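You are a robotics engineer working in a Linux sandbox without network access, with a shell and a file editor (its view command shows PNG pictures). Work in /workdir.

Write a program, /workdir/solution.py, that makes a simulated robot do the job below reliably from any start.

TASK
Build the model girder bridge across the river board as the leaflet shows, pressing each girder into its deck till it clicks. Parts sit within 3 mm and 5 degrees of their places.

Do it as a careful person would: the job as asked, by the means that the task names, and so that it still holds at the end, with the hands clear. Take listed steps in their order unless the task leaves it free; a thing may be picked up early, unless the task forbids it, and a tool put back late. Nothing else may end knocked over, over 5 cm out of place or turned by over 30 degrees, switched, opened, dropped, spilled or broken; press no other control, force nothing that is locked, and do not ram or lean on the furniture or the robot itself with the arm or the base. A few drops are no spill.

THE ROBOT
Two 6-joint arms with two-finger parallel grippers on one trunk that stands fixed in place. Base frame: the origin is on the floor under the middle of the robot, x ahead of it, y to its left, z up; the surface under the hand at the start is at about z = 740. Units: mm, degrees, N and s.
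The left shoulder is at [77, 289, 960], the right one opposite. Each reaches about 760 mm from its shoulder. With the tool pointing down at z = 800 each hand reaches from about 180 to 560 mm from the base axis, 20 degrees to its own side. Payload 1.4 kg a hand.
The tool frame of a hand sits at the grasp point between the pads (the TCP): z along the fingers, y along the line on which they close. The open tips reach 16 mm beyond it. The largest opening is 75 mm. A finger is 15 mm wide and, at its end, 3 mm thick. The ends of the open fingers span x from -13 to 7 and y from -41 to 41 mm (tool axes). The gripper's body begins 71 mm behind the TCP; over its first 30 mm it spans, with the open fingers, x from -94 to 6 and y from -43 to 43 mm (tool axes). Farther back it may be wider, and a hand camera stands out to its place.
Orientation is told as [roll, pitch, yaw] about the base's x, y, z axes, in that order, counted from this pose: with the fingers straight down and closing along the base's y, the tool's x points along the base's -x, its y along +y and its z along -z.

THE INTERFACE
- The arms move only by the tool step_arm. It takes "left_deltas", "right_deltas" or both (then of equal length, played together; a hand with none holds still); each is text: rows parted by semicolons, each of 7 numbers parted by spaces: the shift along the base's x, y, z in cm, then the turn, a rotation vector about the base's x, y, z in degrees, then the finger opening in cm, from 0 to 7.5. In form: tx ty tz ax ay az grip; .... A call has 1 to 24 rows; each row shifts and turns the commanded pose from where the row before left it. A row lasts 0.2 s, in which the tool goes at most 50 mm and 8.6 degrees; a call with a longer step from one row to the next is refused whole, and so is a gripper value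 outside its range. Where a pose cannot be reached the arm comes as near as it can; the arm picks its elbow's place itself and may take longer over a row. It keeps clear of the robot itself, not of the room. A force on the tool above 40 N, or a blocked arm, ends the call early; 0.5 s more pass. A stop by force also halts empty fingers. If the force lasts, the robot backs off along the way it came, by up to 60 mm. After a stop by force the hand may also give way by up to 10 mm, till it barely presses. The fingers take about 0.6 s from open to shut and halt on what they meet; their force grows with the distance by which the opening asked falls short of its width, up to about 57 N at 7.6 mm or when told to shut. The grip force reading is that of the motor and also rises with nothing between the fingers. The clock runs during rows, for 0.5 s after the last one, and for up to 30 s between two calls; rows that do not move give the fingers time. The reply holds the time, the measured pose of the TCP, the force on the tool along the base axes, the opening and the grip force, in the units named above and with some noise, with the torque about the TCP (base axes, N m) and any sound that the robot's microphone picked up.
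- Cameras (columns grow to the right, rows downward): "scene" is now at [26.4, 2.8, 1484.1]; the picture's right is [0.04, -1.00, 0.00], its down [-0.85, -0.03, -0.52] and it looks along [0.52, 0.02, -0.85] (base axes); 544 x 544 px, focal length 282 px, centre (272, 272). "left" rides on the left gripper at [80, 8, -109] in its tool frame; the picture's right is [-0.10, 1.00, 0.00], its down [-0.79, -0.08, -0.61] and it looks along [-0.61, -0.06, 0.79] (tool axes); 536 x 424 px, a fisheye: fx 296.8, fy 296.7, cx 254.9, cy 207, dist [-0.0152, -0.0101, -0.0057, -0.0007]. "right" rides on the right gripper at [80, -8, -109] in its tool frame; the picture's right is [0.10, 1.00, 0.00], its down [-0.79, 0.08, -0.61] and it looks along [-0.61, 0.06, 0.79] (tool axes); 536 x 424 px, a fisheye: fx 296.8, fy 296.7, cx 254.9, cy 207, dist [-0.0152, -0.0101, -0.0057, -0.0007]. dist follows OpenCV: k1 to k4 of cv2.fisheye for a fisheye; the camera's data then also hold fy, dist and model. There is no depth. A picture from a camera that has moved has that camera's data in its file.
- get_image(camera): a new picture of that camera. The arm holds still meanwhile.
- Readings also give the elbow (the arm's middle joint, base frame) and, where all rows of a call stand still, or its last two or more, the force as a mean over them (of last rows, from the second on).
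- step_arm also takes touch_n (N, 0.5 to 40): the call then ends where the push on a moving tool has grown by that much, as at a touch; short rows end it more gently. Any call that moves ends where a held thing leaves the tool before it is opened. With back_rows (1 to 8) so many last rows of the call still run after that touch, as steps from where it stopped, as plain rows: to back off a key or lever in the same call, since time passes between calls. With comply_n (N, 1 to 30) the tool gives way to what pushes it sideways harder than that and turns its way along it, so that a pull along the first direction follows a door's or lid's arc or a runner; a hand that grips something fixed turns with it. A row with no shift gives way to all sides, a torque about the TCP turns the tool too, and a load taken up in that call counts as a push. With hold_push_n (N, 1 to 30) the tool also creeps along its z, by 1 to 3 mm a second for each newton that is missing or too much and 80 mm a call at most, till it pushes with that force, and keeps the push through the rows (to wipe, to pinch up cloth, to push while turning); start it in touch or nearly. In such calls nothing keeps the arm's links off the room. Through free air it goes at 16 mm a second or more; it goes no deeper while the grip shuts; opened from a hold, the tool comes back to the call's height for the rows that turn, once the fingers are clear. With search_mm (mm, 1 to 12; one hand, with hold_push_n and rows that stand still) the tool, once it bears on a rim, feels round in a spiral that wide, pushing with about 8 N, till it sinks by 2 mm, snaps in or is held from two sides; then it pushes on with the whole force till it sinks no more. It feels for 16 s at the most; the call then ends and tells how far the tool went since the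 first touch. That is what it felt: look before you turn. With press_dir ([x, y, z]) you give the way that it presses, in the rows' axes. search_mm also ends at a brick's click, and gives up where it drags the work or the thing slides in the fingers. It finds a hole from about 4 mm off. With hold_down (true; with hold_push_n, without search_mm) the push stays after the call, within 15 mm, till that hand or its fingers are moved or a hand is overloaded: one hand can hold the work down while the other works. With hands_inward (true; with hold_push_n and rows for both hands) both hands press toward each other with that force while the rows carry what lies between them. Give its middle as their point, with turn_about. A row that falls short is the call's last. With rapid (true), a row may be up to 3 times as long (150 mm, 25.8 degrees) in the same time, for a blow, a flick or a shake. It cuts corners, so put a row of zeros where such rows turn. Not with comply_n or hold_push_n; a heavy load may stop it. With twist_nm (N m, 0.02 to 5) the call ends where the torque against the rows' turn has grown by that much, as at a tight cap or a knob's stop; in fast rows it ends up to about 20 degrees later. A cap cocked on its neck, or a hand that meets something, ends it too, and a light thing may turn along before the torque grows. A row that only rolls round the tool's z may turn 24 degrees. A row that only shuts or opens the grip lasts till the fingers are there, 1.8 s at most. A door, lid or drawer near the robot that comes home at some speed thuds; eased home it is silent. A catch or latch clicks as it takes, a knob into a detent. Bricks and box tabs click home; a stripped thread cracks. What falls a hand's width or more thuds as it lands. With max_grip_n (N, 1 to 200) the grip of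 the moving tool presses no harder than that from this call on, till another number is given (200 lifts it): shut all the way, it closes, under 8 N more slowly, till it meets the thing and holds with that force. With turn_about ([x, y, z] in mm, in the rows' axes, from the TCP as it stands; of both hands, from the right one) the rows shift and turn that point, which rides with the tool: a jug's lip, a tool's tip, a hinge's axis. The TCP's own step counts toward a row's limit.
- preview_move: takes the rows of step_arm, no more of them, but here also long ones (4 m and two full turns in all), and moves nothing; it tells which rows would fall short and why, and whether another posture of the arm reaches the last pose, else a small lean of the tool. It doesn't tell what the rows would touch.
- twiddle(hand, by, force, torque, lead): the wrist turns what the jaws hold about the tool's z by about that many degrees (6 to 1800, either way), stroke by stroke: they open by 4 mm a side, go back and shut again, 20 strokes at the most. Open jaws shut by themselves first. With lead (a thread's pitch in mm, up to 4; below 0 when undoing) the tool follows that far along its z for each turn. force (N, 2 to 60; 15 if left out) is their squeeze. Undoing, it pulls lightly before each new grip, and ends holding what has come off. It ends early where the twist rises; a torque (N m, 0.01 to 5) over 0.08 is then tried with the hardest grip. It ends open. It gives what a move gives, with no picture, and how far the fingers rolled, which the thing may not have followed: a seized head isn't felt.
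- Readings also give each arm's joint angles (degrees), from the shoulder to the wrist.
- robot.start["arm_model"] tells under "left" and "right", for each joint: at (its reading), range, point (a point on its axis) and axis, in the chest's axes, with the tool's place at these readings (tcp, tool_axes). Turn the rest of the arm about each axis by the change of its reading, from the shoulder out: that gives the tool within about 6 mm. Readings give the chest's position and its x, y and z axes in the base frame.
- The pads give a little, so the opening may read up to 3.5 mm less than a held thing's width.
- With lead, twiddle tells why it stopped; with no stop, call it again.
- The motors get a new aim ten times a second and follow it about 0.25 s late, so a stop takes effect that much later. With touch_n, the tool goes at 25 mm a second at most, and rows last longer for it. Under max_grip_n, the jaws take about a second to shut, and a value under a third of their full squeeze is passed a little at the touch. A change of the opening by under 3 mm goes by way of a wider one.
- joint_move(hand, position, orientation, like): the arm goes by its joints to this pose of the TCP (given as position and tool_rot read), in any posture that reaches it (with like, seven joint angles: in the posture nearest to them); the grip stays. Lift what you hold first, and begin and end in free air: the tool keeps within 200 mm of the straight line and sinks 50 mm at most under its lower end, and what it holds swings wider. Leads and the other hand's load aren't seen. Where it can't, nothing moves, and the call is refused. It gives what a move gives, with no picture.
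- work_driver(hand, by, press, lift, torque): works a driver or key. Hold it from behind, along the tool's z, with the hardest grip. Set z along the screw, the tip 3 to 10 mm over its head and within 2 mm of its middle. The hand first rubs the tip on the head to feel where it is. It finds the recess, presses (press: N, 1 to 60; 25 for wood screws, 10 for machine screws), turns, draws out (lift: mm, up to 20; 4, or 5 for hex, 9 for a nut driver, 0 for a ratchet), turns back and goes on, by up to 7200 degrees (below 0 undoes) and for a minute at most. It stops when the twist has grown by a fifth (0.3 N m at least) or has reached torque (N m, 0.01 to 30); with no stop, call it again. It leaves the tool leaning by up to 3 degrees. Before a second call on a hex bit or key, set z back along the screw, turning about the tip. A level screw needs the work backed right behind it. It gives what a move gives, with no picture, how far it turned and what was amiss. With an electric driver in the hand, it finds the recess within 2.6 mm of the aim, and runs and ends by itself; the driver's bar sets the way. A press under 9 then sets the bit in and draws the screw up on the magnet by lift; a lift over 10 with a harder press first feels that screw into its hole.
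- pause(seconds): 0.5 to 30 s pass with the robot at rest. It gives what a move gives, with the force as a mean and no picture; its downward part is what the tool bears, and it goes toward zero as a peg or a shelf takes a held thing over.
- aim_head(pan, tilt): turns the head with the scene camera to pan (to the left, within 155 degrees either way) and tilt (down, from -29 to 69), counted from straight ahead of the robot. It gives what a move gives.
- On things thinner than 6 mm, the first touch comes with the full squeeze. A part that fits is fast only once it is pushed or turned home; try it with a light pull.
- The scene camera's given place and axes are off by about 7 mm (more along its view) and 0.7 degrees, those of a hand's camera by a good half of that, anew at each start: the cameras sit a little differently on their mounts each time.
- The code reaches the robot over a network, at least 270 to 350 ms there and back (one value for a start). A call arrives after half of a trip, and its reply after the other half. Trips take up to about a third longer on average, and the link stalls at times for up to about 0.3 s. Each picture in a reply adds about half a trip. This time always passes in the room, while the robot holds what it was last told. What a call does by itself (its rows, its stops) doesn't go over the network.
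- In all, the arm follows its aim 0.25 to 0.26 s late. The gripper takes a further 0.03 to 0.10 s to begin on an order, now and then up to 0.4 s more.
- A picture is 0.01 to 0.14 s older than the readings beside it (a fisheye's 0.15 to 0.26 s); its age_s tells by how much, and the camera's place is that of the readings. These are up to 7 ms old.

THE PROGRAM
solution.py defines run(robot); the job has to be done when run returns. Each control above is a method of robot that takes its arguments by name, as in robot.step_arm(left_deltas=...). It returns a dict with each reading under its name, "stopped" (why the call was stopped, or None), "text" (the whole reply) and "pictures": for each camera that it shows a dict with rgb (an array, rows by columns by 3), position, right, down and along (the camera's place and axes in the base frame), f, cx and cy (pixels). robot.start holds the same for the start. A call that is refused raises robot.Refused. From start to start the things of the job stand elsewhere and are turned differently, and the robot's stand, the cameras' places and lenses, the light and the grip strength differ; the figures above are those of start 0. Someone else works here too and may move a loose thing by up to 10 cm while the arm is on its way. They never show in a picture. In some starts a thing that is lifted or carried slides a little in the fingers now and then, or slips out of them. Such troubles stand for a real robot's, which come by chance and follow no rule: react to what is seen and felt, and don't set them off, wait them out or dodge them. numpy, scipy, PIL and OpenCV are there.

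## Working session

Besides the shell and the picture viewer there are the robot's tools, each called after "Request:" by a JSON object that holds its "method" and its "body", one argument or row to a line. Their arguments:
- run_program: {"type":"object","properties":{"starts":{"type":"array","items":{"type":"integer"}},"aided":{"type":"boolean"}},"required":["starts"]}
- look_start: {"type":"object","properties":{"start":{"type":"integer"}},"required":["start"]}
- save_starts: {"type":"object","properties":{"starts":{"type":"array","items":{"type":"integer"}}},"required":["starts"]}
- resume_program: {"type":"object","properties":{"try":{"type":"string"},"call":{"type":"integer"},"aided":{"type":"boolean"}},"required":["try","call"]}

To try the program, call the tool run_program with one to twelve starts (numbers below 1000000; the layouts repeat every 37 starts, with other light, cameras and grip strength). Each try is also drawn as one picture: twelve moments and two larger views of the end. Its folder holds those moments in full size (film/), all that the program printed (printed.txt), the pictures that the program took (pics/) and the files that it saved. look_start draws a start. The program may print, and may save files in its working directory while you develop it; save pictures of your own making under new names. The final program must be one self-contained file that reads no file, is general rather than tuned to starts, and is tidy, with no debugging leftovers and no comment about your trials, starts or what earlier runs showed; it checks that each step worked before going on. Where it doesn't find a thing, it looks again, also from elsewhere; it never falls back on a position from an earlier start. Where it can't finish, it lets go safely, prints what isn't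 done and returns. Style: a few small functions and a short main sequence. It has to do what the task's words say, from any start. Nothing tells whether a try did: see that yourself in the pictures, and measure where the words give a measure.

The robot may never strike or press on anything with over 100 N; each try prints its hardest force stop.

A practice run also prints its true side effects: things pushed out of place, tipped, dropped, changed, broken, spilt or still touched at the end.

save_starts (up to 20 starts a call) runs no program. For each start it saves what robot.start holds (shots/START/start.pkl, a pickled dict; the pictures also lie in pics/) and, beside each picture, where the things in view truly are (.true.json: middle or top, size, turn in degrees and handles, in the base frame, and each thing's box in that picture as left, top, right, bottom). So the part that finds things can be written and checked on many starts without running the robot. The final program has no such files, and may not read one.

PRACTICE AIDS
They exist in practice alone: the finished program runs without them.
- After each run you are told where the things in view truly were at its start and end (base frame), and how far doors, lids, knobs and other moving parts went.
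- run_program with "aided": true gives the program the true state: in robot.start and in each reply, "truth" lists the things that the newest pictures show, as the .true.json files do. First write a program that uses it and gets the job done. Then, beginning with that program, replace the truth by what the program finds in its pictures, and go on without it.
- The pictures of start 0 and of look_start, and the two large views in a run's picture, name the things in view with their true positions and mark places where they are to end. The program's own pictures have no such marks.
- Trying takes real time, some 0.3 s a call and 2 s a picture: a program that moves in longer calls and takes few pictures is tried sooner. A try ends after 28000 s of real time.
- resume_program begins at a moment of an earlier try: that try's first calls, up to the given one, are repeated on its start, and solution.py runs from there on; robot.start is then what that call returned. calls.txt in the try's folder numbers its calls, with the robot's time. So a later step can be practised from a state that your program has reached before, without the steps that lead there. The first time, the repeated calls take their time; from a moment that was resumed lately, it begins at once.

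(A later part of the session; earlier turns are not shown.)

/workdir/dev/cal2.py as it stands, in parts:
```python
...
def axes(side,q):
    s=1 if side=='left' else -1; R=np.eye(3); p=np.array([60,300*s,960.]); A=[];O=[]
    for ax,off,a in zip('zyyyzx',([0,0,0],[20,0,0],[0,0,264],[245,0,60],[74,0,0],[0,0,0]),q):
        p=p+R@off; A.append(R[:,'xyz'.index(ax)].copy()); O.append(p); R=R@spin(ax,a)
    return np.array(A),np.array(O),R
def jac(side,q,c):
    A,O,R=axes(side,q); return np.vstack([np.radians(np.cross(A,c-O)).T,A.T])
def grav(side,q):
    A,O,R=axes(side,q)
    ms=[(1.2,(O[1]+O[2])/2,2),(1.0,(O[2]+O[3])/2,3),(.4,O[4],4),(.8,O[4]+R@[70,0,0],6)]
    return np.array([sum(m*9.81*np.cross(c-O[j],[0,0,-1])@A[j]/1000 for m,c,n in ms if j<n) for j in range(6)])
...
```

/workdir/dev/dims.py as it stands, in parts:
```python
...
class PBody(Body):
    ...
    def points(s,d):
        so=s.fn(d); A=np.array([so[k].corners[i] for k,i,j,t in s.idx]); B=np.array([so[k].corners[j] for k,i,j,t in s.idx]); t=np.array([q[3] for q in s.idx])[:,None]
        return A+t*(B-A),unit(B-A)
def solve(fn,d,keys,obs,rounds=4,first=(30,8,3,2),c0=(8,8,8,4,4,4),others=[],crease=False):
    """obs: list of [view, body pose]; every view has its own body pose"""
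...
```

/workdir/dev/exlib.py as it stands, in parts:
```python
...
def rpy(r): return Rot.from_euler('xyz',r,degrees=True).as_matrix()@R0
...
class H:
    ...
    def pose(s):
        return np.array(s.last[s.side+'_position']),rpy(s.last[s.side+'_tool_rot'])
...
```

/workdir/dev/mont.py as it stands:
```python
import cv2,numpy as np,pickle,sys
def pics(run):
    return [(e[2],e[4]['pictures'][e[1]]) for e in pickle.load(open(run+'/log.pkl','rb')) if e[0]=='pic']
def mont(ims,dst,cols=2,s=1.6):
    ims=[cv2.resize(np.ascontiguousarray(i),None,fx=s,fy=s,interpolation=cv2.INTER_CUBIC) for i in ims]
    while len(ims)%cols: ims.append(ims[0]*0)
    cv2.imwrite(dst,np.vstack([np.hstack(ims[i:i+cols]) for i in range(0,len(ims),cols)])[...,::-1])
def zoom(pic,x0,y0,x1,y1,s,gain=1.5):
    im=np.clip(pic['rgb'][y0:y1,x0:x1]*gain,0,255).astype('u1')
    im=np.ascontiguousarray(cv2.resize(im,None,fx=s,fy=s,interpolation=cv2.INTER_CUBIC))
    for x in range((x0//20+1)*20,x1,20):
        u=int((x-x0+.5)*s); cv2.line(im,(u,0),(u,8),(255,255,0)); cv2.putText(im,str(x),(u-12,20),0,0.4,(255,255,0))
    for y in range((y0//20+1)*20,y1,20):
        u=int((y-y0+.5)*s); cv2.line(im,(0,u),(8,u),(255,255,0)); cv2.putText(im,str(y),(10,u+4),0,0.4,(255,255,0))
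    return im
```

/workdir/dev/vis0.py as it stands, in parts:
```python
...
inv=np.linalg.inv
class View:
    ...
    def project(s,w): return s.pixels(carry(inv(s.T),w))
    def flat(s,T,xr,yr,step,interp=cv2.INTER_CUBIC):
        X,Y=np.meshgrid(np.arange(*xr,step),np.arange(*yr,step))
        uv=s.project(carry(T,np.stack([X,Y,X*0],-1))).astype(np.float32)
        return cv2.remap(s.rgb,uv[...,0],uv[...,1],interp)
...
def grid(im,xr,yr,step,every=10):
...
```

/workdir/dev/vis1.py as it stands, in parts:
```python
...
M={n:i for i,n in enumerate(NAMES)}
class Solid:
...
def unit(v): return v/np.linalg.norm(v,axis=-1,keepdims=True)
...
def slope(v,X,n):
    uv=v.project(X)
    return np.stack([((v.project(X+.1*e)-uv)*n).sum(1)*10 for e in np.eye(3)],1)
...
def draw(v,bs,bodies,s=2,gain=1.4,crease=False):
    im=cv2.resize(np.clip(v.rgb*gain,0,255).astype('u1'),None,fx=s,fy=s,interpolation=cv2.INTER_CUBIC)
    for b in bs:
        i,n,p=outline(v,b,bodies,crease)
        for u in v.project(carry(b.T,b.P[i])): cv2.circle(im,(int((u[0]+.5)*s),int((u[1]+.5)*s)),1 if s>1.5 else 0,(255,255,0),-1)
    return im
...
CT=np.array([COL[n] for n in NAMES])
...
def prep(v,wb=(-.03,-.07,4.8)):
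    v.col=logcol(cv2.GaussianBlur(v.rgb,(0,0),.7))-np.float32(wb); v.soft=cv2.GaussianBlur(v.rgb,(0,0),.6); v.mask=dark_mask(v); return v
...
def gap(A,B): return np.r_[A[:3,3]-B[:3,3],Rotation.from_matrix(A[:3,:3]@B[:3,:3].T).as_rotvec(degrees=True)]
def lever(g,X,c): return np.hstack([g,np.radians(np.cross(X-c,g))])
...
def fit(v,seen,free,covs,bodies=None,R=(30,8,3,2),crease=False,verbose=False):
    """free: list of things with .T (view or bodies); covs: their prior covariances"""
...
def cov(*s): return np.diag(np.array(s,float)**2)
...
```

```bash
cd /workdir/dev; cat > cal4.py <<'EOF'
from cal2 import *
import itertools
D=pickle.load(open('D9.pkl','rb'))
def about(c,o,R=np.eye(3)): return np.vstack([np.radians(np.cross(R.T,c-o)).T,R])
def feats(s,q,Tr):
    c=Tr[:3,3]; J=jac(s,q,c); R=Tr[:3,:3]; A,O,W=axes(s,q); g=grav(s,q); tcp=O[4]+W@[166.3,0,-44]; Z=np.zeros((3,3))
    lin=lambda *v: np.array([np.r_[x,0,0,0] for x in v]).T
    rad=np.cross(A[1],[0,0,1]); up=np.array([0,0,1.])
    return dict(off=J*2,mount=np.block([[R*3,Z],[Z,R*.5]]),sag23=(J*g)[:,1:3]*.3,sag45=(J*g)[:,3:5],sgn=J*np.tanh(g/.1)*.5,
      sin=np.hstack([J*np.sin(np.radians(q)),J*np.cos(np.radians(q))]),shift=np.vstack([np.eye(3)*5,Z]),turn=about(c,O[0])*1.5,turnt=about(c,tcp)*1.5,
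      toolturn=about(c,tcp,W)*2,length=lin(unit(O[2]-O[1]),unit(O[3]-O[2]),unit(O[4]-O[3]))*3,radial=lin(rad,up)*5,
      twist=np.hstack([about(c,O[2],np.array([rad,up,up]).T)[:,:2],about(c,O[3],np.array([rad,up,up]).T)[:,:2]]),
      roll=np.hstack([J[:,k:k+1]*[np.sin(np.radians(q[5])),np.cos(np.radians(q[5]))] for k in (3,4,5)]))
F=[feats(d[0],d[1],d[2]) for d in D]
def run(terms,nq=.15,show=False):
    H=[];Y=[];W=[]
    for (s,q,Tr,Tt,post,dq,i),B in zip(D,F):
        J=jac(s,q,Tr[:3,3]); h=np.hstack([B[t] for t in terms]); riv=np.array([[.4,0,-np.radians(Tr[1,3]+24)*.3],[0,.4,np.radians(Tr[0,3]-488)*.3],[0,0,0],[0,0,0],[0,0,0],[0,0,.3]])
        H.append(np.hstack([h*(s=='right'),h*(s=='left'),riv])); Y.append(gap(Tt,Tr)); W.append(np.linalg.cholesky(inv(post+J@J.T*nq**2+cov(.3,.3,.3,.03,.03,.03))).T)
    A=np.vstack([w@h for w,h in zip(W,H)]); y=np.concatenate([w@r for w,r in zip(W,Y)]); N=A.T@A+np.eye(A.shape[1])
    x=np.linalg.solve(N,A.T@y); res=np.array([r-h@x for r,h in zip(Y,H)])
    ev=((A@x-y)**2).sum()+x@x+np.linalg.slogdet(N)[1]-2*sum(np.linalg.slogdet(w)[1] for w in W)
    if show:
        print(terms,nq,'ev',ev.round(1),'chi',((A@x-y)**2).mean().round(2),'prior',(x@x).round(1),'rms',res.std(0)); print(x[:-3].reshape(2,-1),x[-3:])
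        tip=np.array([r[:3]+np.radians(np.cross(r[3:],d[2][:3,2]*150)) for r,d in zip(res,D)]); print('at tip',tip.std(0))
    return ev
T=['off','mount']
for _ in range(4):
    sc={t:run(T+[t]).round(0) for t in F[0] if t not in T}; print(sc); T.append(min(sc,key=sc.get)); run(T,show=True)
for nq in (0.03,.08,.15,.25): run(T,nq,True)
EOF
python cal4.py
```

```text
{'sag23': np.float64(442.0), 'sag45': np.float64(399.0), 'sgn': np.float64(423.0), 'sin': np.float64(356.0), 'shift': np.float64(360.0), 'turn': np.float64(290.0), 'turnt': np.float64(356.0), 'toolturn': np.float64(448.0), 'length': np.float64(404.0), 'radial': np.float64(344.0), 'twist': np.float64(403.0), 'roll': np.float64(291.0)}
['off', 'mount', 'turn'] 0.15 ev 289.8 chi 2.08 prior 35.0 rms [1.95 1.57 1.34 0.32 0.39 0.18]
[[ 0.34  0.48  0.35 -0.47 -1.15  1.14 -0.89 -1.39 -1.18  0.7  -0.28  0.46  0.09 -0.92  0.26]
 [ 0.12  1.47 -0.65  1.18 -0.    1.3   0.78 -1.13  2.61  0.64 -0.01  0.01 -0.11 -1.41  0.09]] [ 1.33 -2.43 -1.19]
at tip [1.34 1.01 1.07]
{'sag23': np.float64(296.0), 'sag45': np.float64(298.0), 'sgn': np.float64(294.0), 'sin': np.float64(261.0), 'shift': np.float64(177.0), 'turnt': np.float64(253.0), 'toolturn': np.float64(301.0), 'length': np.float64(259.0), 'radial': np.float64(186.0), 'twist': np.float64(273.0), 'roll': np.float64(220.0)}
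['off', 'mount', 'turn', 'shift'] 0.15 ev 177.4 chi 1.47 prior 29.4 rms [1.42 1.25 1.04 0.26 0.37 0.16]
[[ 0.38  0.62 -0.15  0.03 -1.06  1.3  -0.85 -0.81 -1.42  0.89 -0.52  0.44  0.06 -1.21  0.28 -0.25 -0.45 -1.34]
 [-0.02  0.86 -0.25  1.49 -0.05  1.18  0.71 -0.5   2.16  0.71  0.13  0.19 -0.13 -1.53 -0.02  1.37  0.15 -1.73]] [ 0.09 -0.02 -0.35]
at tip [0.85 1.01 0.72]
{'sag23': np.float64(183.0), 'sag45': np.float64(184.0), 'sgn': np.float64(185.0), 'sin': np.float64(183.0), 'turnt': np.float64(166.0), 'toolturn': np.float64(188.0), 'length': np.float64(168.0), 'radial': np.float64(170.0), 'twist': np.float64(178.0), 'roll': np.float64(148.0)}
['off', 'mount', 'turn', 'shift', 'roll'] 0.15 ev 148.2 chi 1.11 prior 27.8 rms [1.67 1.27 0.98 0.21 0.33 0.17]
[[ 0.31  0.51 -0.29  0.13 -0.91  1.03 -1.09 -1.   -1.02 -0.45 -0.78  0.28 -0.06 -0.85  0.23 -0.43 -0.11 -1.08 -0.3   0.3   0.83 -0.32 -0.12  0.5 ]
 [ 0.04  0.73 -0.35  1.62 -0.13  1.37  0.8  -0.65  2.34 -0.13  0.12  0.19 -0.05 -1.22  0.03  1.22 -0.16 -1.59  0.15  0.04  0.51  0.37 -0.1  -0.31]] [ 0.06 -0.02 -0.36]
at tip [1.18 1.18 0.77]
{'sag23': np.float64(154.0), 'sag45': np.float64(134.0), 'sgn': np.float64(148.0), 'sin': np.float64(146.0), 'turnt': np.float64(143.0), 'toolturn': np.float64(158.0), 'length': np.float64(133.0), 'radial': np.float64(144.0), 'twist': np.float64(156.0)}
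['off', 'mount', 'turn', 'shift', 'roll', 'length'] 0.15 ev 133.4 chi 0.94 prior 34.3 rms [1.4  1.28 0.95 0.21 0.3  0.16]
[[ 0.31  0.48 -0.34  0.26 -0.91  1.03 -1.06 -1.04 -0.99 -0.46 -0.81  0.23 -0.06 -0.85  0.23 -0.35 -0.12 -1.77 -0.31  0.19  0.83 -0.29 -0.11  0.5   0.86 -0.58 -0.06]
 [ 0.01  0.55 -0.17  1.63 -0.12  1.3   0.75 -0.68  2.38 -0.43  0.19  0.24 -0.07 -1.22  0.01  1.21  0.   -1.9   0.15  0.14  0.66  0.36 -0.1  -0.26  1.2  -0.32  0.92]] [ 0.07 -0.01 -0.41]
at tip [1.07 1.18 0.85]
['off', 'mount', 'turn', 'shift', 'roll', 'length'] 0.03 ev 352.6 chi 3.32 prior 30.5 rms [1.43 1.19 1.05 0.25 0.32 0.11]
[[ 0.32  0.45 -0.22  0.08 -0.97  1.13 -0.77 -1.17 -1.05  0.7  -0.52  0.45 -0.09 -0.83  0.24 -0.42 -0.26 -1.46 -0.05 -0.22  0.18 -0.21 -0.12  0.24  0.34 -0.11 -0.82]
 [ 0.01  0.78 -0.18  1.44 -0.07  1.22  0.73 -0.91  2.77 -0.43  0.47  0.6  -0.07 -1.29  0.01  0.96  0.22 -1.35  0.23  0.26  0.66 -0.07  0.01 -0.06  0.65  0.38 -0.01]] [ 0.04 -0.   -0.38]
at tip [0.95 0.89 0.79]
['off', 'mount', 'turn', 'shift', 'roll', 'length'] 0.08 ev 149.7 chi 1.67 prior 32.0 rms [1.38 1.2  0.95 0.23 0.3  0.13]
[[ 0.31  0.45 -0.34  0.23 -0.94  1.08 -0.92 -1.04 -1.01  0.03 -0.68  0.31 -0.08 -0.82  0.24 -0.32 -0.17 -1.81 -0.18  0.02  0.55 -0.26 -0.09  0.38  0.61 -0.52 -0.5 ]
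 [ 0.01  0.64 -0.21  1.59 -0.1   1.27  0.72 -0.7   2.54 -0.43  0.26  0.35 -0.07 -1.25  0.01  1.14  0.08 -1.78  0.15  0.19  0.66  0.21 -0.04 -0.18  0.95 -0.14  0.52]] [ 0.07 -0.01 -0.39]
at tip [1.01 1.02 0.79]
['off', 'mount', 'turn', 'shift', 'roll', 'length'] 0.15 ev 133.4 chi 0.94 prior 34.3 rms [1.4  1.28 0.95 0.21 0.3  0.16]
[[ 0.31  0.48 -0.34  0.26 -0.91  1.03 -1.06 -1.04 -0.99 -0.46 -0.81  0.23 -0.06 -0.85  0.23 -0.35 -0.12 -1.77 -0.31  0.19  0.83 -0.29 -0.11  0.5   0.86 -0.58 -0.06]
 [ 0.01  0.55 -0.17  1.63 -0.12  1.3   0.75 -0.68  2.38 -0.43  0.19  0.24 -0.07 -1.22  0.01  1.21  0.   -1.9   0.15  0.14  0.66  0.36 -0.1  -0.26  1.2  -0.32  0.92]] [ 0.07 -0.01 -0.41]
at tip [1.07 1.18 0.85]
['off', 'mount', 'turn', 'shift', 'roll', 'length'] 0.25 ev 182.2 chi 0.56 prior 34.2 rms [1.44 1.41 1.02 0.21 0.31 0.19]
[[ 0.31  0.48 -0.27  0.23 -0.9   1.   -1.11 -1.13 -1.06 -0.6  -0.84  0.21 -0.03 -0.87  0.23 -0.39 -0.1  -1.56 -0.36  0.18  0.93 -0.33 -0.17  0.56  0.99 -0.5   0.29]
 [ 0.02  0.47 -0.07  1.61 -0.12  1.31  0.76 -0.72  2.14 -0.28  0.17  0.21 -0.07 -1.18  0.01  1.27 -0.04 -1.84  0.17  0.01  0.6   0.43 -0.18 -0.29  1.32 -0.32  1.19]] [ 0.07 -0.01 -0.43]
at tip [1.11 1.38 0.92]
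```

```bash
cd /workdir/dev
cat > f5.py <<'EOF'
from vis1 import *
from mont import *
from exlib import rpy
acc={}
ims=[]
for side in ('left','right'):
  for sg in (-1,1):
    A=0
    for s in range(40):
        st=pickle.load(open(f'../shots/{s}/start.pkl','rb')); v=View(st['pictures'][side]); tool=pose(st[side+'_position'],rpy(st[side+'_tool_rot']))
        T=tool@pose((0,sg*37.5,0),np.array([[0,1,0],[0,0,1],[1,0,0.]]))
        f=v.flat(T,(-90,40),(-100,30),.3); A=A+f
        if s==0: one=f
    ims+=[grid(A/40*2,(-90,40),(-100,30),.3),grid(one*2.5,(-90,40),(-100,30),.3)]
st=pickle.load(open(f'../shots/0/start.pkl','rb'))
mont(ims,'../v/a.png',4,1)
Q=pics('../runs/006_start0')+pics('../runs/008_start5'); print([t for t,p in Q])
mont([np.clip(255*(p['rgb']/255.)**.6,0,255).astype('u1') for t,p in [('',st['pictures']['right'])]+Q if 'dist' in p][:6],'../v/b.png',3,1.1)
EOF
python f5.py
```

```text
['closed', 'closed', 'touch', 'drag', 's', 'gb', 'touch', 'drag', 's', 'a', 'grip', 's', 's', 's', 's', 's', 's', 'grip']
```

View /workdir/v/a.png

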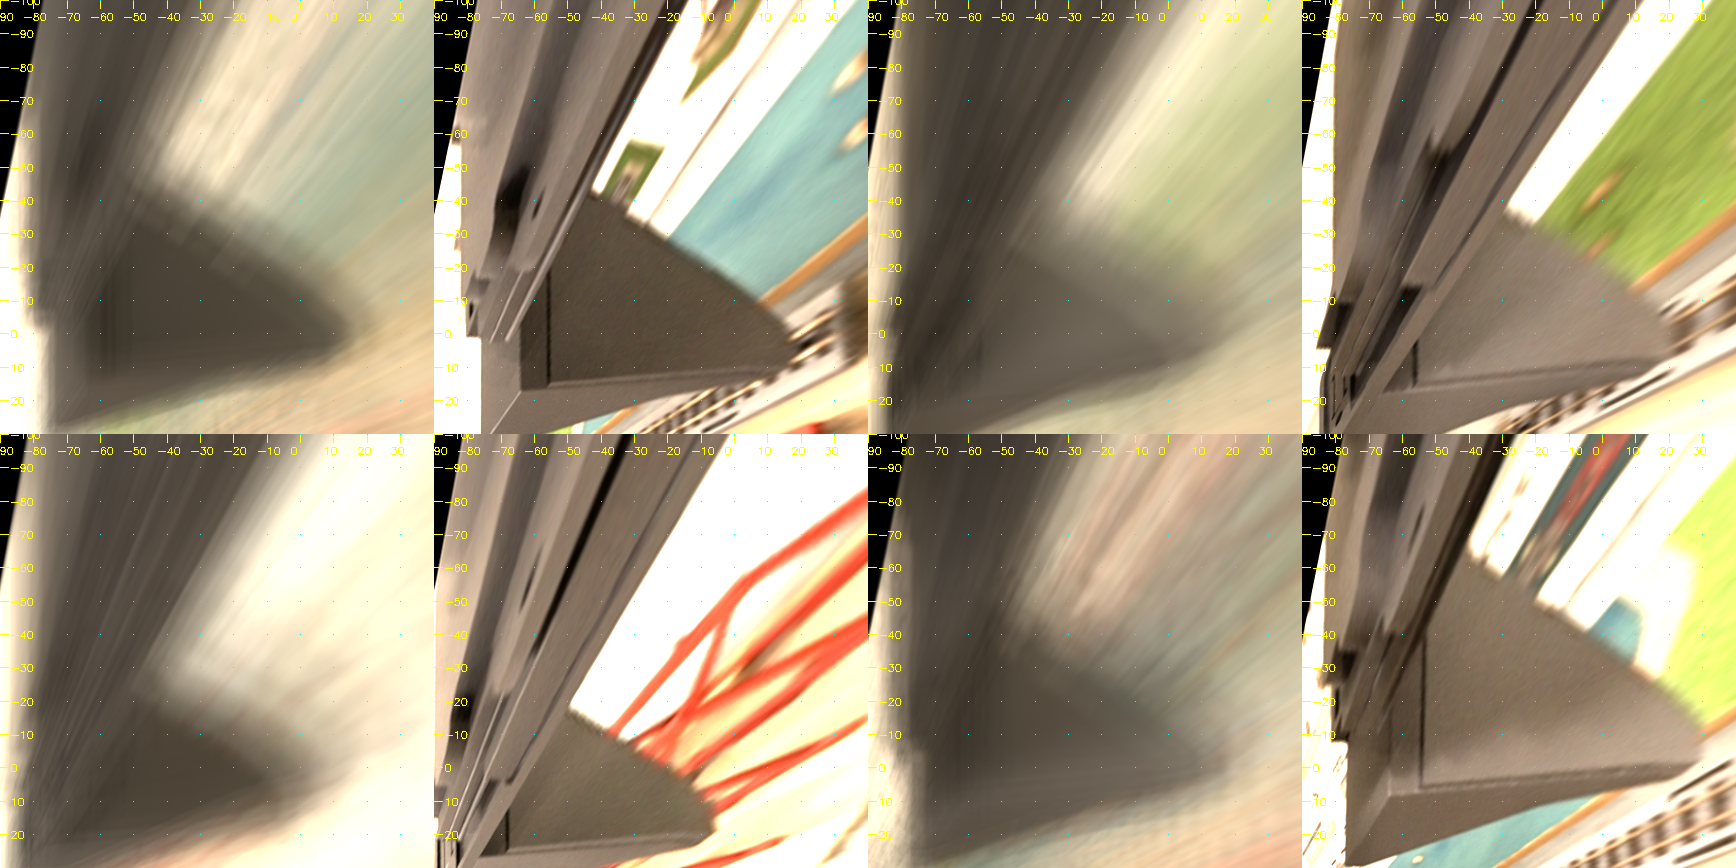

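View /workdir/v/b.png

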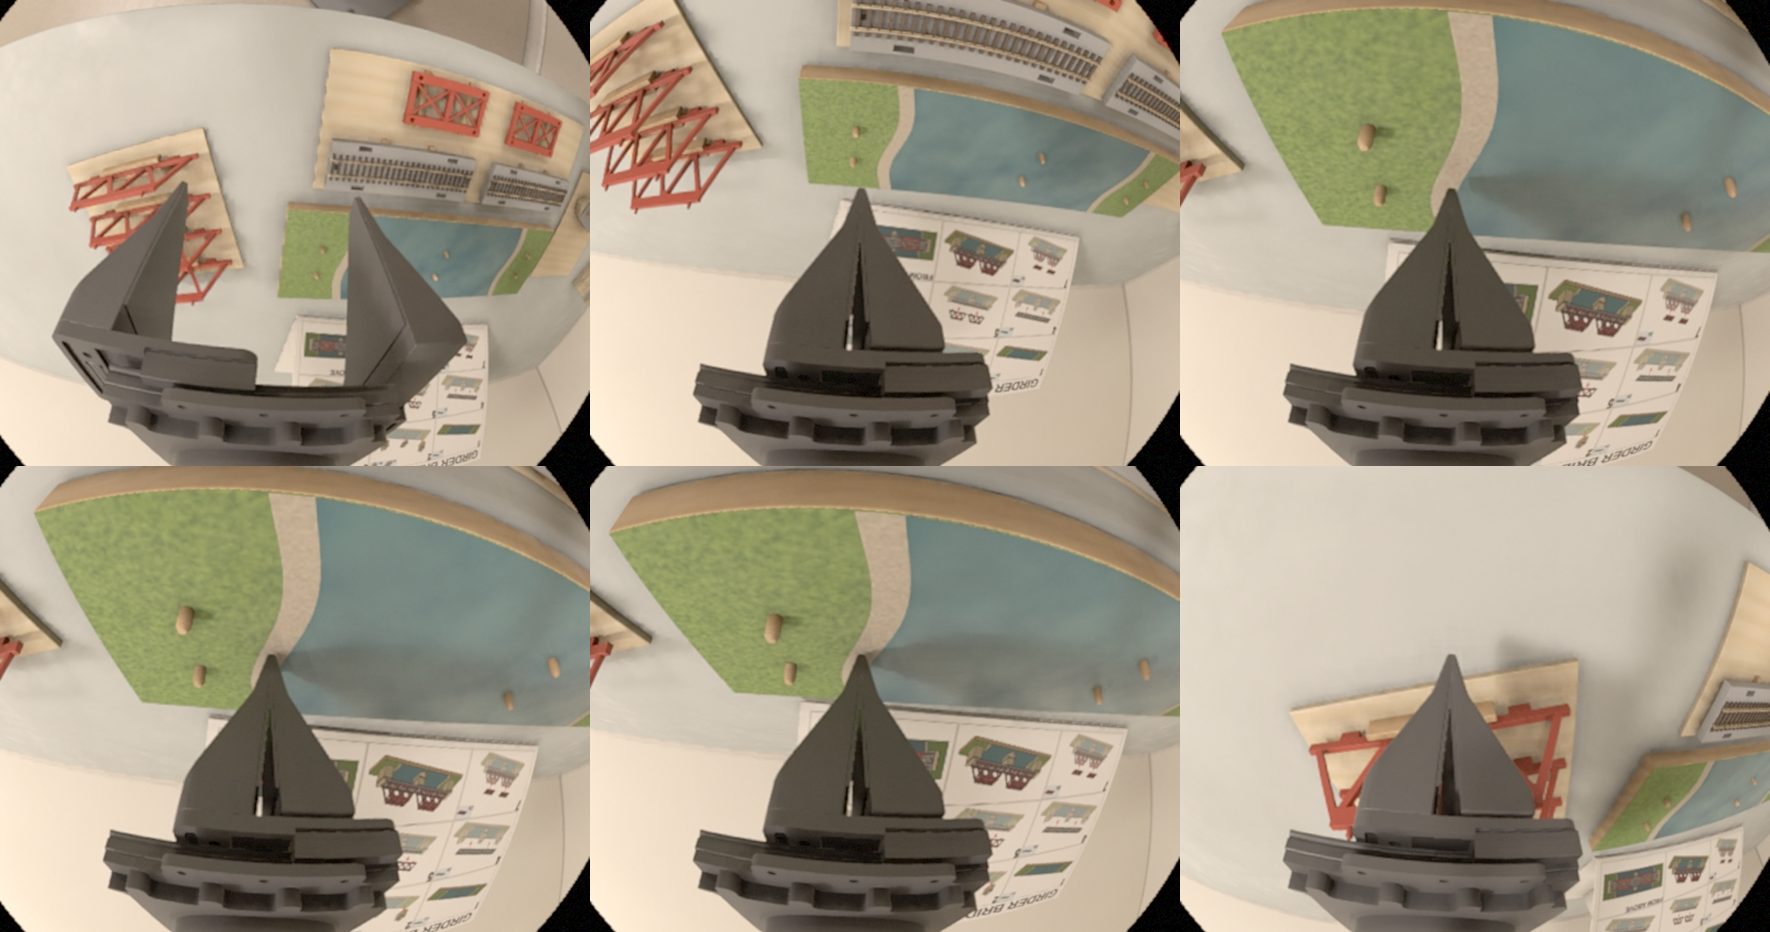

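```bash
cd /workdir/dev; cat > fing.py <<'EOF'
from dims import *
from exlib import rpy
Z=[16,11,0,-20,-48,-63]
d={}
for k,(f,b,i,o) in enumerate([(3,-3,0,2),(5,-7,0,3),(6.5,-16,0.3,6),(9,-30,1,15),(12,-44,2,27),(14,-48,2.5,28)]): d.update({f'f{k}':f,f'b{k}':b,f'i{k}':i,f'o{k}':o})
d['z0']=16
def fingers(w):
    def fn(d):
        zz=[d['z0']]+Z[1:]
        sec=lambda k,s:[(x,s*(w/2+y),zz[k]) for x,y in ((d[f'f{k}'],d[f'i{k}']),(d[f'f{k}']-.01*k,d[f'o{k}']),(d[f'b{k}'],d[f'i{k}']))]
        return [Solid(sec(k,s)+sec(k+1,s),'black') for k in range(len(Z)-1) for s in (-1,1)]
    return fn
def mk(p,tool):
    v=prep(View(p)); v.T=inv(tool)@v.read; v.read=v.T.copy(); v.mask[:]=False; v.mask[312:]=True; return v
G=[]
for s in range(0,30):
    st=pickle.load(open(f'../shots/{s}/start.pkl','rb'))
    for side in ('left','right'): G.append([(mk(st['pictures'][side],pose(st[side+'_position'],rpy(st[side+'_tool_rot']))),st[side+'_grip_width'])])
for run,s in (('006_start0',0),('008_start5',5)):
    for e in pickle.load(open(f'../runs/{run}/log.pkl','rb')):
        if e[0]=='step': r=e[4]
        elif e[1]!='scene' and e[2] in('closed','gb','a'):
            g=G[2*s+(e[1]=='right')]; v=mk(e[4]['pictures'][e[1]],pose(r[e[1]+'_position'],rpy(r[e[1]+'_tool_rot']))); g+=[(v,r[e[1]+'_grip_width'])]*4; print(run,e[2],g[-1][1])
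vis1.CT[M['black']]=(.03,.03,-.95,.12,.12,.4)
keys=[k for k in d if k not in('i0','i1','z0')]; d0=dict(d); pri=np.array([{'f':2,'b':4,'i':.7,'o':3}[k[0]] for k in keys])
for rd in range(6):
    B={}; H=np.diag(1/pri**2); gg=-np.array([d[k]-d0[k] for k in keys])/pri**2; info=[]; errs=[]
    for g in G:
        Hp=inv(cov(4,4,4,.4,.4,.4)); Hd=0; Hx=0; gd=0; gp=0
        for n,(v,w) in enumerate(g):
            w=round(w*2)/2
            if w not in B:
                b=PBody(fingers(w),d,np.eye(4)); B[w]=b,np.stack([(b.points({**d,k:d[k]+.05})[0]-b.P)/.05 for k in keys],1)
            b,dP=B[w]
            if n==0:
                v.T=v.read.copy(); o=fit(v,[b],[v],[cov(4,4,4,.4,.4,.4)],R=(30,8,3)); gp=-Hp@gap(v.T,v.read); errs.append(gap(v.T,v.read))
            else:
                v.T=g[0][0].T.copy(); o=fit(v,[b],[v],[cov(*[.01]*6)],R=(6,))
            i=np.array([k for _,k in o['rec']]); X=b.P[i]; s=slope(v,X,o['N']); r=((o['U']-v.project(X))*o['N']).sum(1); W=o['conf'][:,None]
            Jp=-lever(s,X,v.T[:3,3]); Jd=np.einsum('nk,ndk->nd',s,dP[i]); info.append((o['q'],o['rms']))
            Hp=Hp+Jp.T@(W*Jp); Hx=Hx+Jp.T@(W*Jd); Hd=Hd+Jd.T@(W*Jd); gp=gp+Jp.T@(W[:,0]*r); gd=gd+Jd.T@(W[:,0]*r)
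        A=inv(Hp); H+=Hd-Hx.T@A@Hx; gg+=gd-Hx.T@A@gp
    for k,e in zip(keys,np.linalg.solve(H,gg)): d[k]+=e
    print(np.mean(info,0),np.min(info,0),np.mean(errs,0),np.std(errs,0))
print(np.array([[Z[k]]+[d[c+str(k)] for c in 'fbio'] for k in range(6)]))
b=PBody(fingers(75),d,np.eye(4)); b0=PBody(fingers(0),d,np.eye(4))
ims=[draw(G[i][0][0],[b],[b],1.6,2.) for i in (0,1,7)]+[draw(G[1][1][0],[b0],[b0],1.6,2.)]
mont([i[200:] for i in ims],'../v/a.png',2,1)
EOF
python fing.py
```

```text
006_start0 closed 0.1
006_start0 closed 0.1
006_start0 gb 0.1
008_start5 a 40.0
[0.37 0.56] [0.14 0.47] [ 6.04  0.21  2.52 -0.02 -0.01  0.  ] [3.67 2.39 3.95 0.1  0.08 0.08]
[0.41 0.5 ] [0.19 0.39] [ 2.4   0.17  2.23 -0.01 -0.02  0.  ] [3.8  2.36 4.29 0.11 0.08 0.09]
[0.41 0.48] [0.2  0.39] [ 2.23  0.15  1.61 -0.03 -0.03  0.01] [3.82 2.37 4.29 0.12 0.08 0.09]
[0.44 0.47] [0.22 0.36] [ 2.2   0.14  2.04 -0.04 -0.08  0.01] [3.81 2.37 4.36 0.13 0.08 0.1 ]
[0.47 0.43] [0.24 0.33] [ 2.24  0.12  2.16 -0.05 -0.09  0.01] [3.82 2.38 4.36 0.17 0.06 0.1 ]
[0.48 0.4 ] [0.26 0.3 ] [ 2.19  0.11  1.49 -0.05 -0.04  0.01] [3.83 2.39 4.33 0.19 0.07 0.1 ]
[[ 16.    -1.57  -3.5    0.     2.  ]
 [ 11.     2.39  -8.56   0.     2.13]
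 [  0.     0.74 -18.83   0.33   6.89]
 [-20.    10.09 -38.     1.81   9.66]
 [-48.     5.28 -55.29   1.8   27.04]
 [-63.     9.43 -52.1    2.79  28.71]]
```

View /workdir/v/a.png

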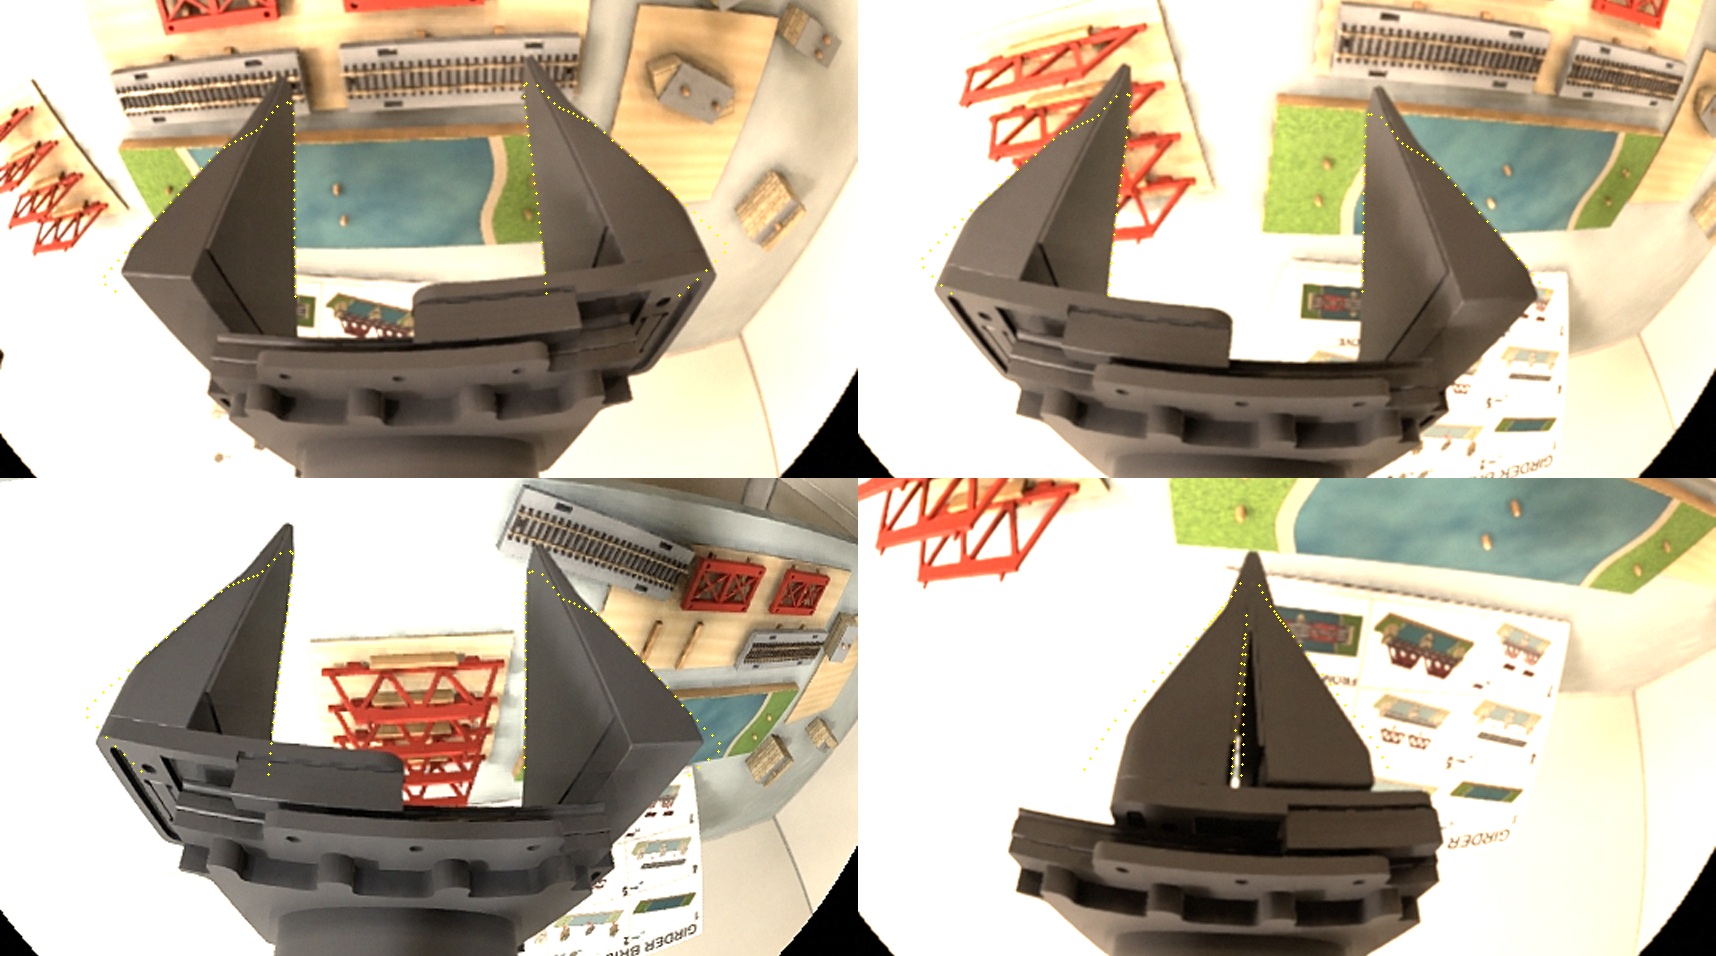

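```bash
cd /workdir/dev; cat > f5.py <<'EOF'
from vis1 import *
from mont import *
st=pickle.load(open(f'../shots/0/start.pkl','rb'))
Q=pics('../runs/006_start0')
a=zoom(st['pictures']['right'],30,150,450,380,3.5,2.); b=zoom(Q[0][1],30,150,450,380,3.5,2.6)
mont([a,b],'../v/a.png',1,1)
EOF
python f5.py
```

```text
(no output)
```

View /workdir/v/a.png

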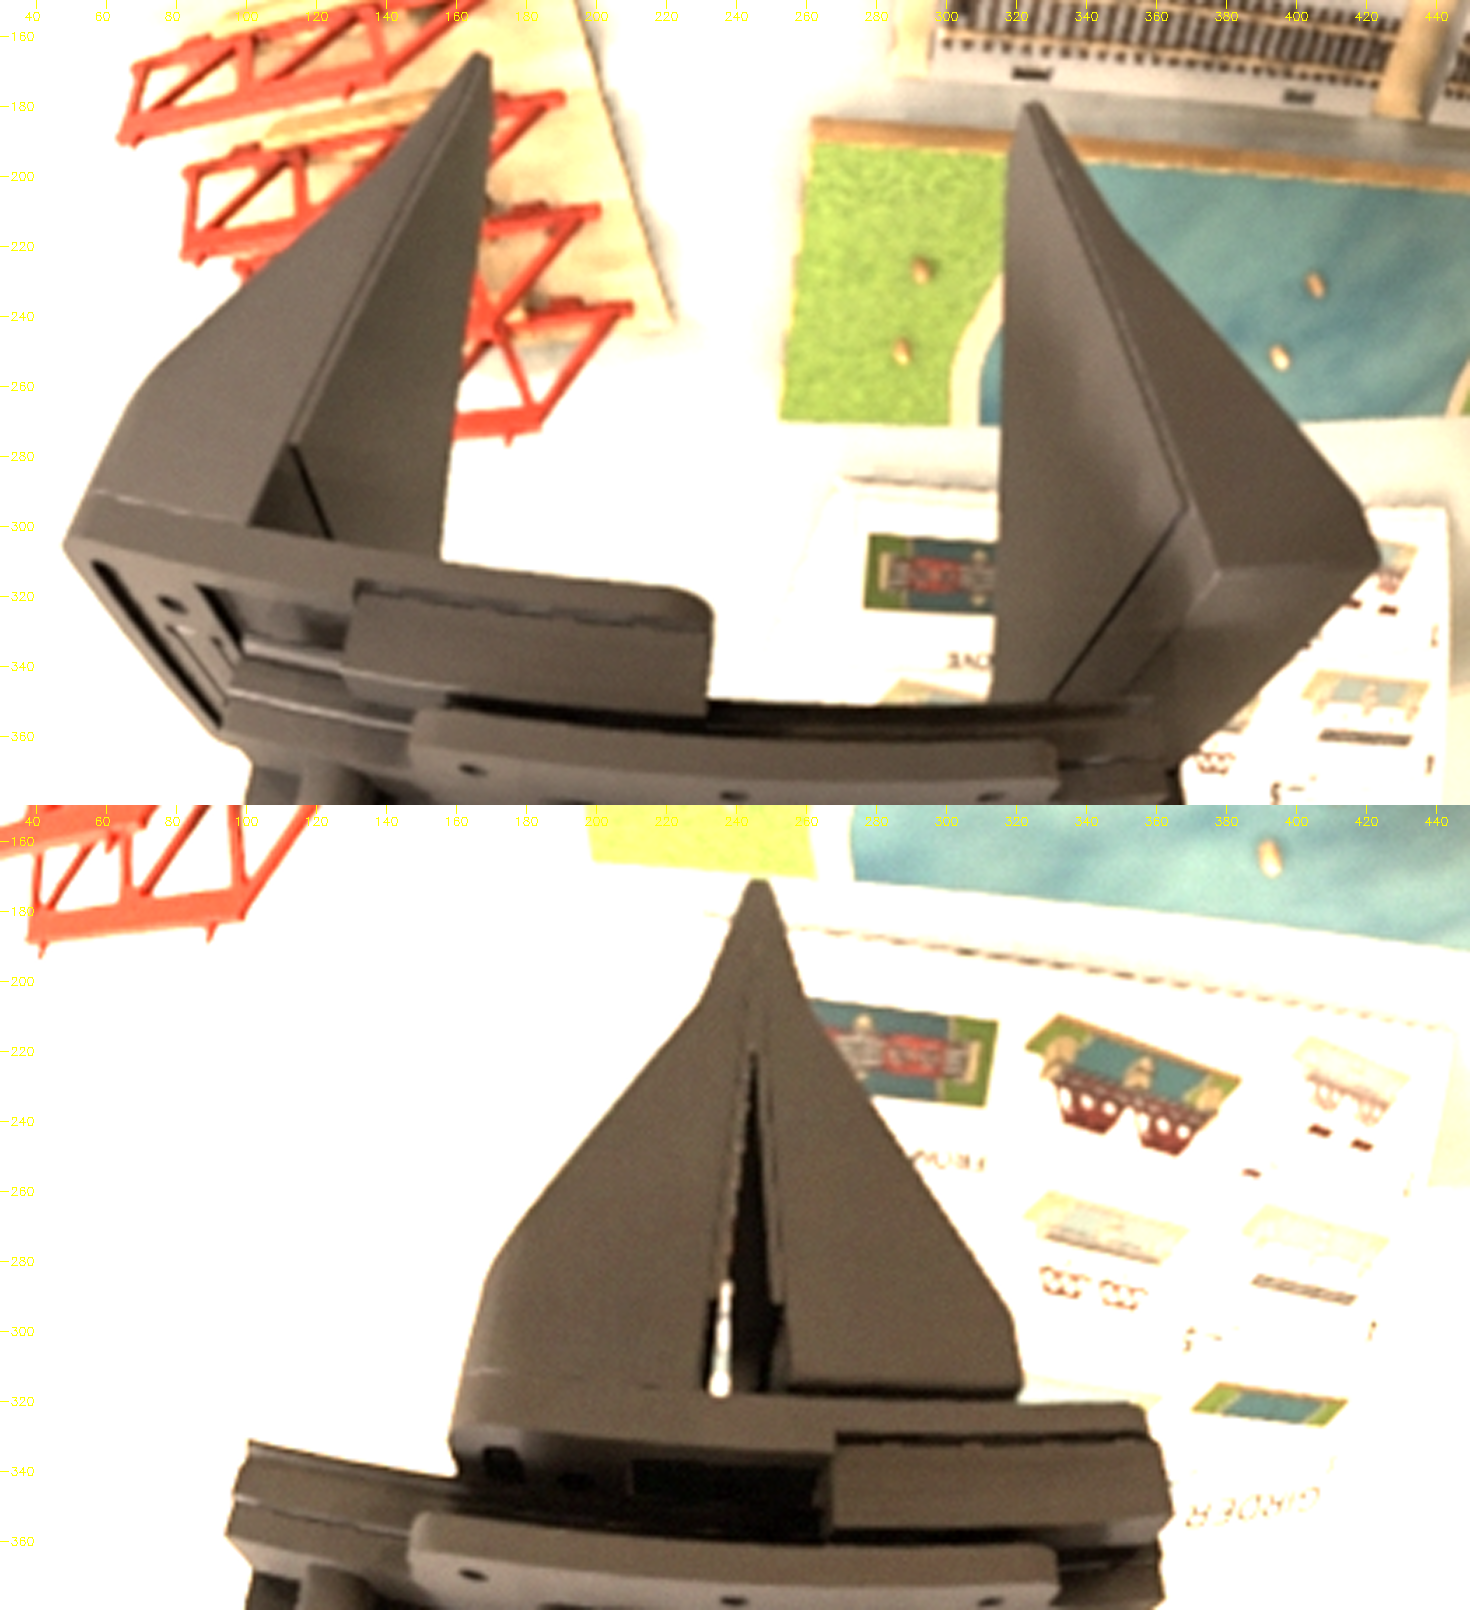

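```bash
cd /workdir/dev; cat > f6.py <<'EOF'
from vis1 import *
from exlib import rpy
from scipy.optimize import least_squares
st=pickle=__import__('pickle').load(open(f'../shots/0/start.pkl','rb'))
v=View(st['pictures']['right']); v.T=inv(pose(st['right_position'],rpy(st['right_tool_rot'])))@v.read
px=lambda x,y,b=0:np.array([30+x/3.5-.5,150+(y-805*b)/3.5-.5])
pts={'tip outer':((474,54),(1038,103),(752,881),(768,881)),'knee':((395,158),(1115,225),(703,1000),(806,1000)),'shoulder':((145,378),(1358,500),(492,1265),(1012,1320)),
 'base':(None,(1382,560),None,(1022,1392)),'pad end':((298,445),(1185,510),(718,1300),(777,1303))}
for k,(a,b,c,d) in pts.items():
    for s,o,cl in ((-1,a,c),(1,b,d)):
        if o is None: continue
        f=lambda X:np.r_[v.project(X+[0,s*37.5,0])-px(*o),v.project(X)-px(*cl,1)]
        r=least_squares(f,np.zeros(3)); print(k,s,r.x,r.fun)
EOF
python f6.py
```

```text
tip outer -1 [11.18 -6.33  8.47] [-0.02  0.38  0.03 -0.38]
tip outer 1 [ 9.83 -4.16 10.49] [ 0.03 -0.28 -0.02  0.27]
knee -1 [  8.22 -11.12 -13.13] [-0.15  1.92  0.14 -1.86]
knee 1 [  9.61   0.63 -15.23] [ 0.07 -0.84 -0.06  0.8 ]
shoulder -1 [  7.21 -27.7  -52.26] [-0.84  4.59  0.47 -4.2 ]
shoulder 1 [  8.44  18.59 -56.9 ] [ 0.06  1.02  0.01 -0.9 ]
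base 1 [  8.92  18.25 -64.76] [ 0.12  1.16 -0.01 -1.01]
pad end -1 [  9.83  -7.26 -57.26] [-0.07  0.43  0.03 -0.42]
pad end 1 [  9.37  -2.27 -57.21] [-0.01 -0.63 -0.03  0.57]
```

```bash
cd /workdir/dev; python - <<'EOF'
s=open('fing.py').read()
s=s.replace("Z=[16,11,0,-20,-48,-63]","Z=[16,11,-7.5,-25,-48,-58.5]").replace("[(3,-3,0,2),(5,-7,0,3),(6.5,-16,0.3,6),(9,-30,1,15),(12,-44,2,27),(14,-48,2.5,28)]","[(6,1,0,1.2),(6,-6,0,2.2),(6,-21,0.3,5.9),(6,-33,1.2,13.3),(6,-45,2.3,23),(6,-48,2.6,23.3)]")
s=s.replace("d['z0']=16","d.update({f'z{k}':z for k,z in enumerate(Z)})").replace("zz=[d['z0']]+Z[1:]","zz=[d[f'z{k}'] for k in range(6)]")
s=s.replace("keys=[k for k in d if k not in('i0','i1','z0')]","keys=[k for k in d if k not in('i0','i1','z0','z1','z3','z5')]").replace("{'f':2,'b':4,'i':.7,'o':3}","{'f':.3,'b':3,'i':.3,'o':1,'z':2}")
s=s.replace("[[Z[k]]+[d[c+str(k)] for c in 'fbio']","[[d[c+str(k)] for c in 'zfbio']").replace("range(6):\n    B","range(5):\n    B")
open('fing.py','w').write(s)
EOF
python fing.py
```

```text
006_start0 closed 0.1
006_start0 closed 0.1
006_start0 gb 0.1
008_start5 a 40.0
[0.43 0.54] [0.22 0.39] [ 0.87  0.29 -2.36 -0.06 -0.07  0.04] [3.44 2.41 2.85 0.2  0.11 0.13]
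[0.46 0.51] [0.22 0.33] [ 0.59  0.25 -2.22 -0.03 -0.03  0.02] [3.64 2.41 3.41 0.19 0.08 0.12]
[0.49 0.47] [0.21 0.33] [ 0.29  0.14 -2.06 -0.05 -0.03  0.02] [3.71 2.41 3.81 0.18 0.09 0.1 ]
[0.5  0.46] [0.23 0.3 ] [-0.02  0.11 -1.75 -0.05 -0.01  0.02] [3.71 2.4  3.82 0.18 0.09 0.1 ]
[0.51 0.46] [0.25 0.3 ] [-0.02  0.1  -1.86 -0.05 -0.02  0.01] [3.74 2.38 3.99 0.18 0.08 0.11]
[[ 16.     6.26   1.     0.     1.94]
 [ 11.     5.1   -8.08   0.     2.27]
 [ -4.09   5.8  -20.19   0.04   4.8 ]
 [-25.     6.86 -39.33   1.36  11.59]
 [-51.8    6.19 -51.67   1.97  23.63]
 [-58.5    5.97 -48.51   2.61  22.24]]
```

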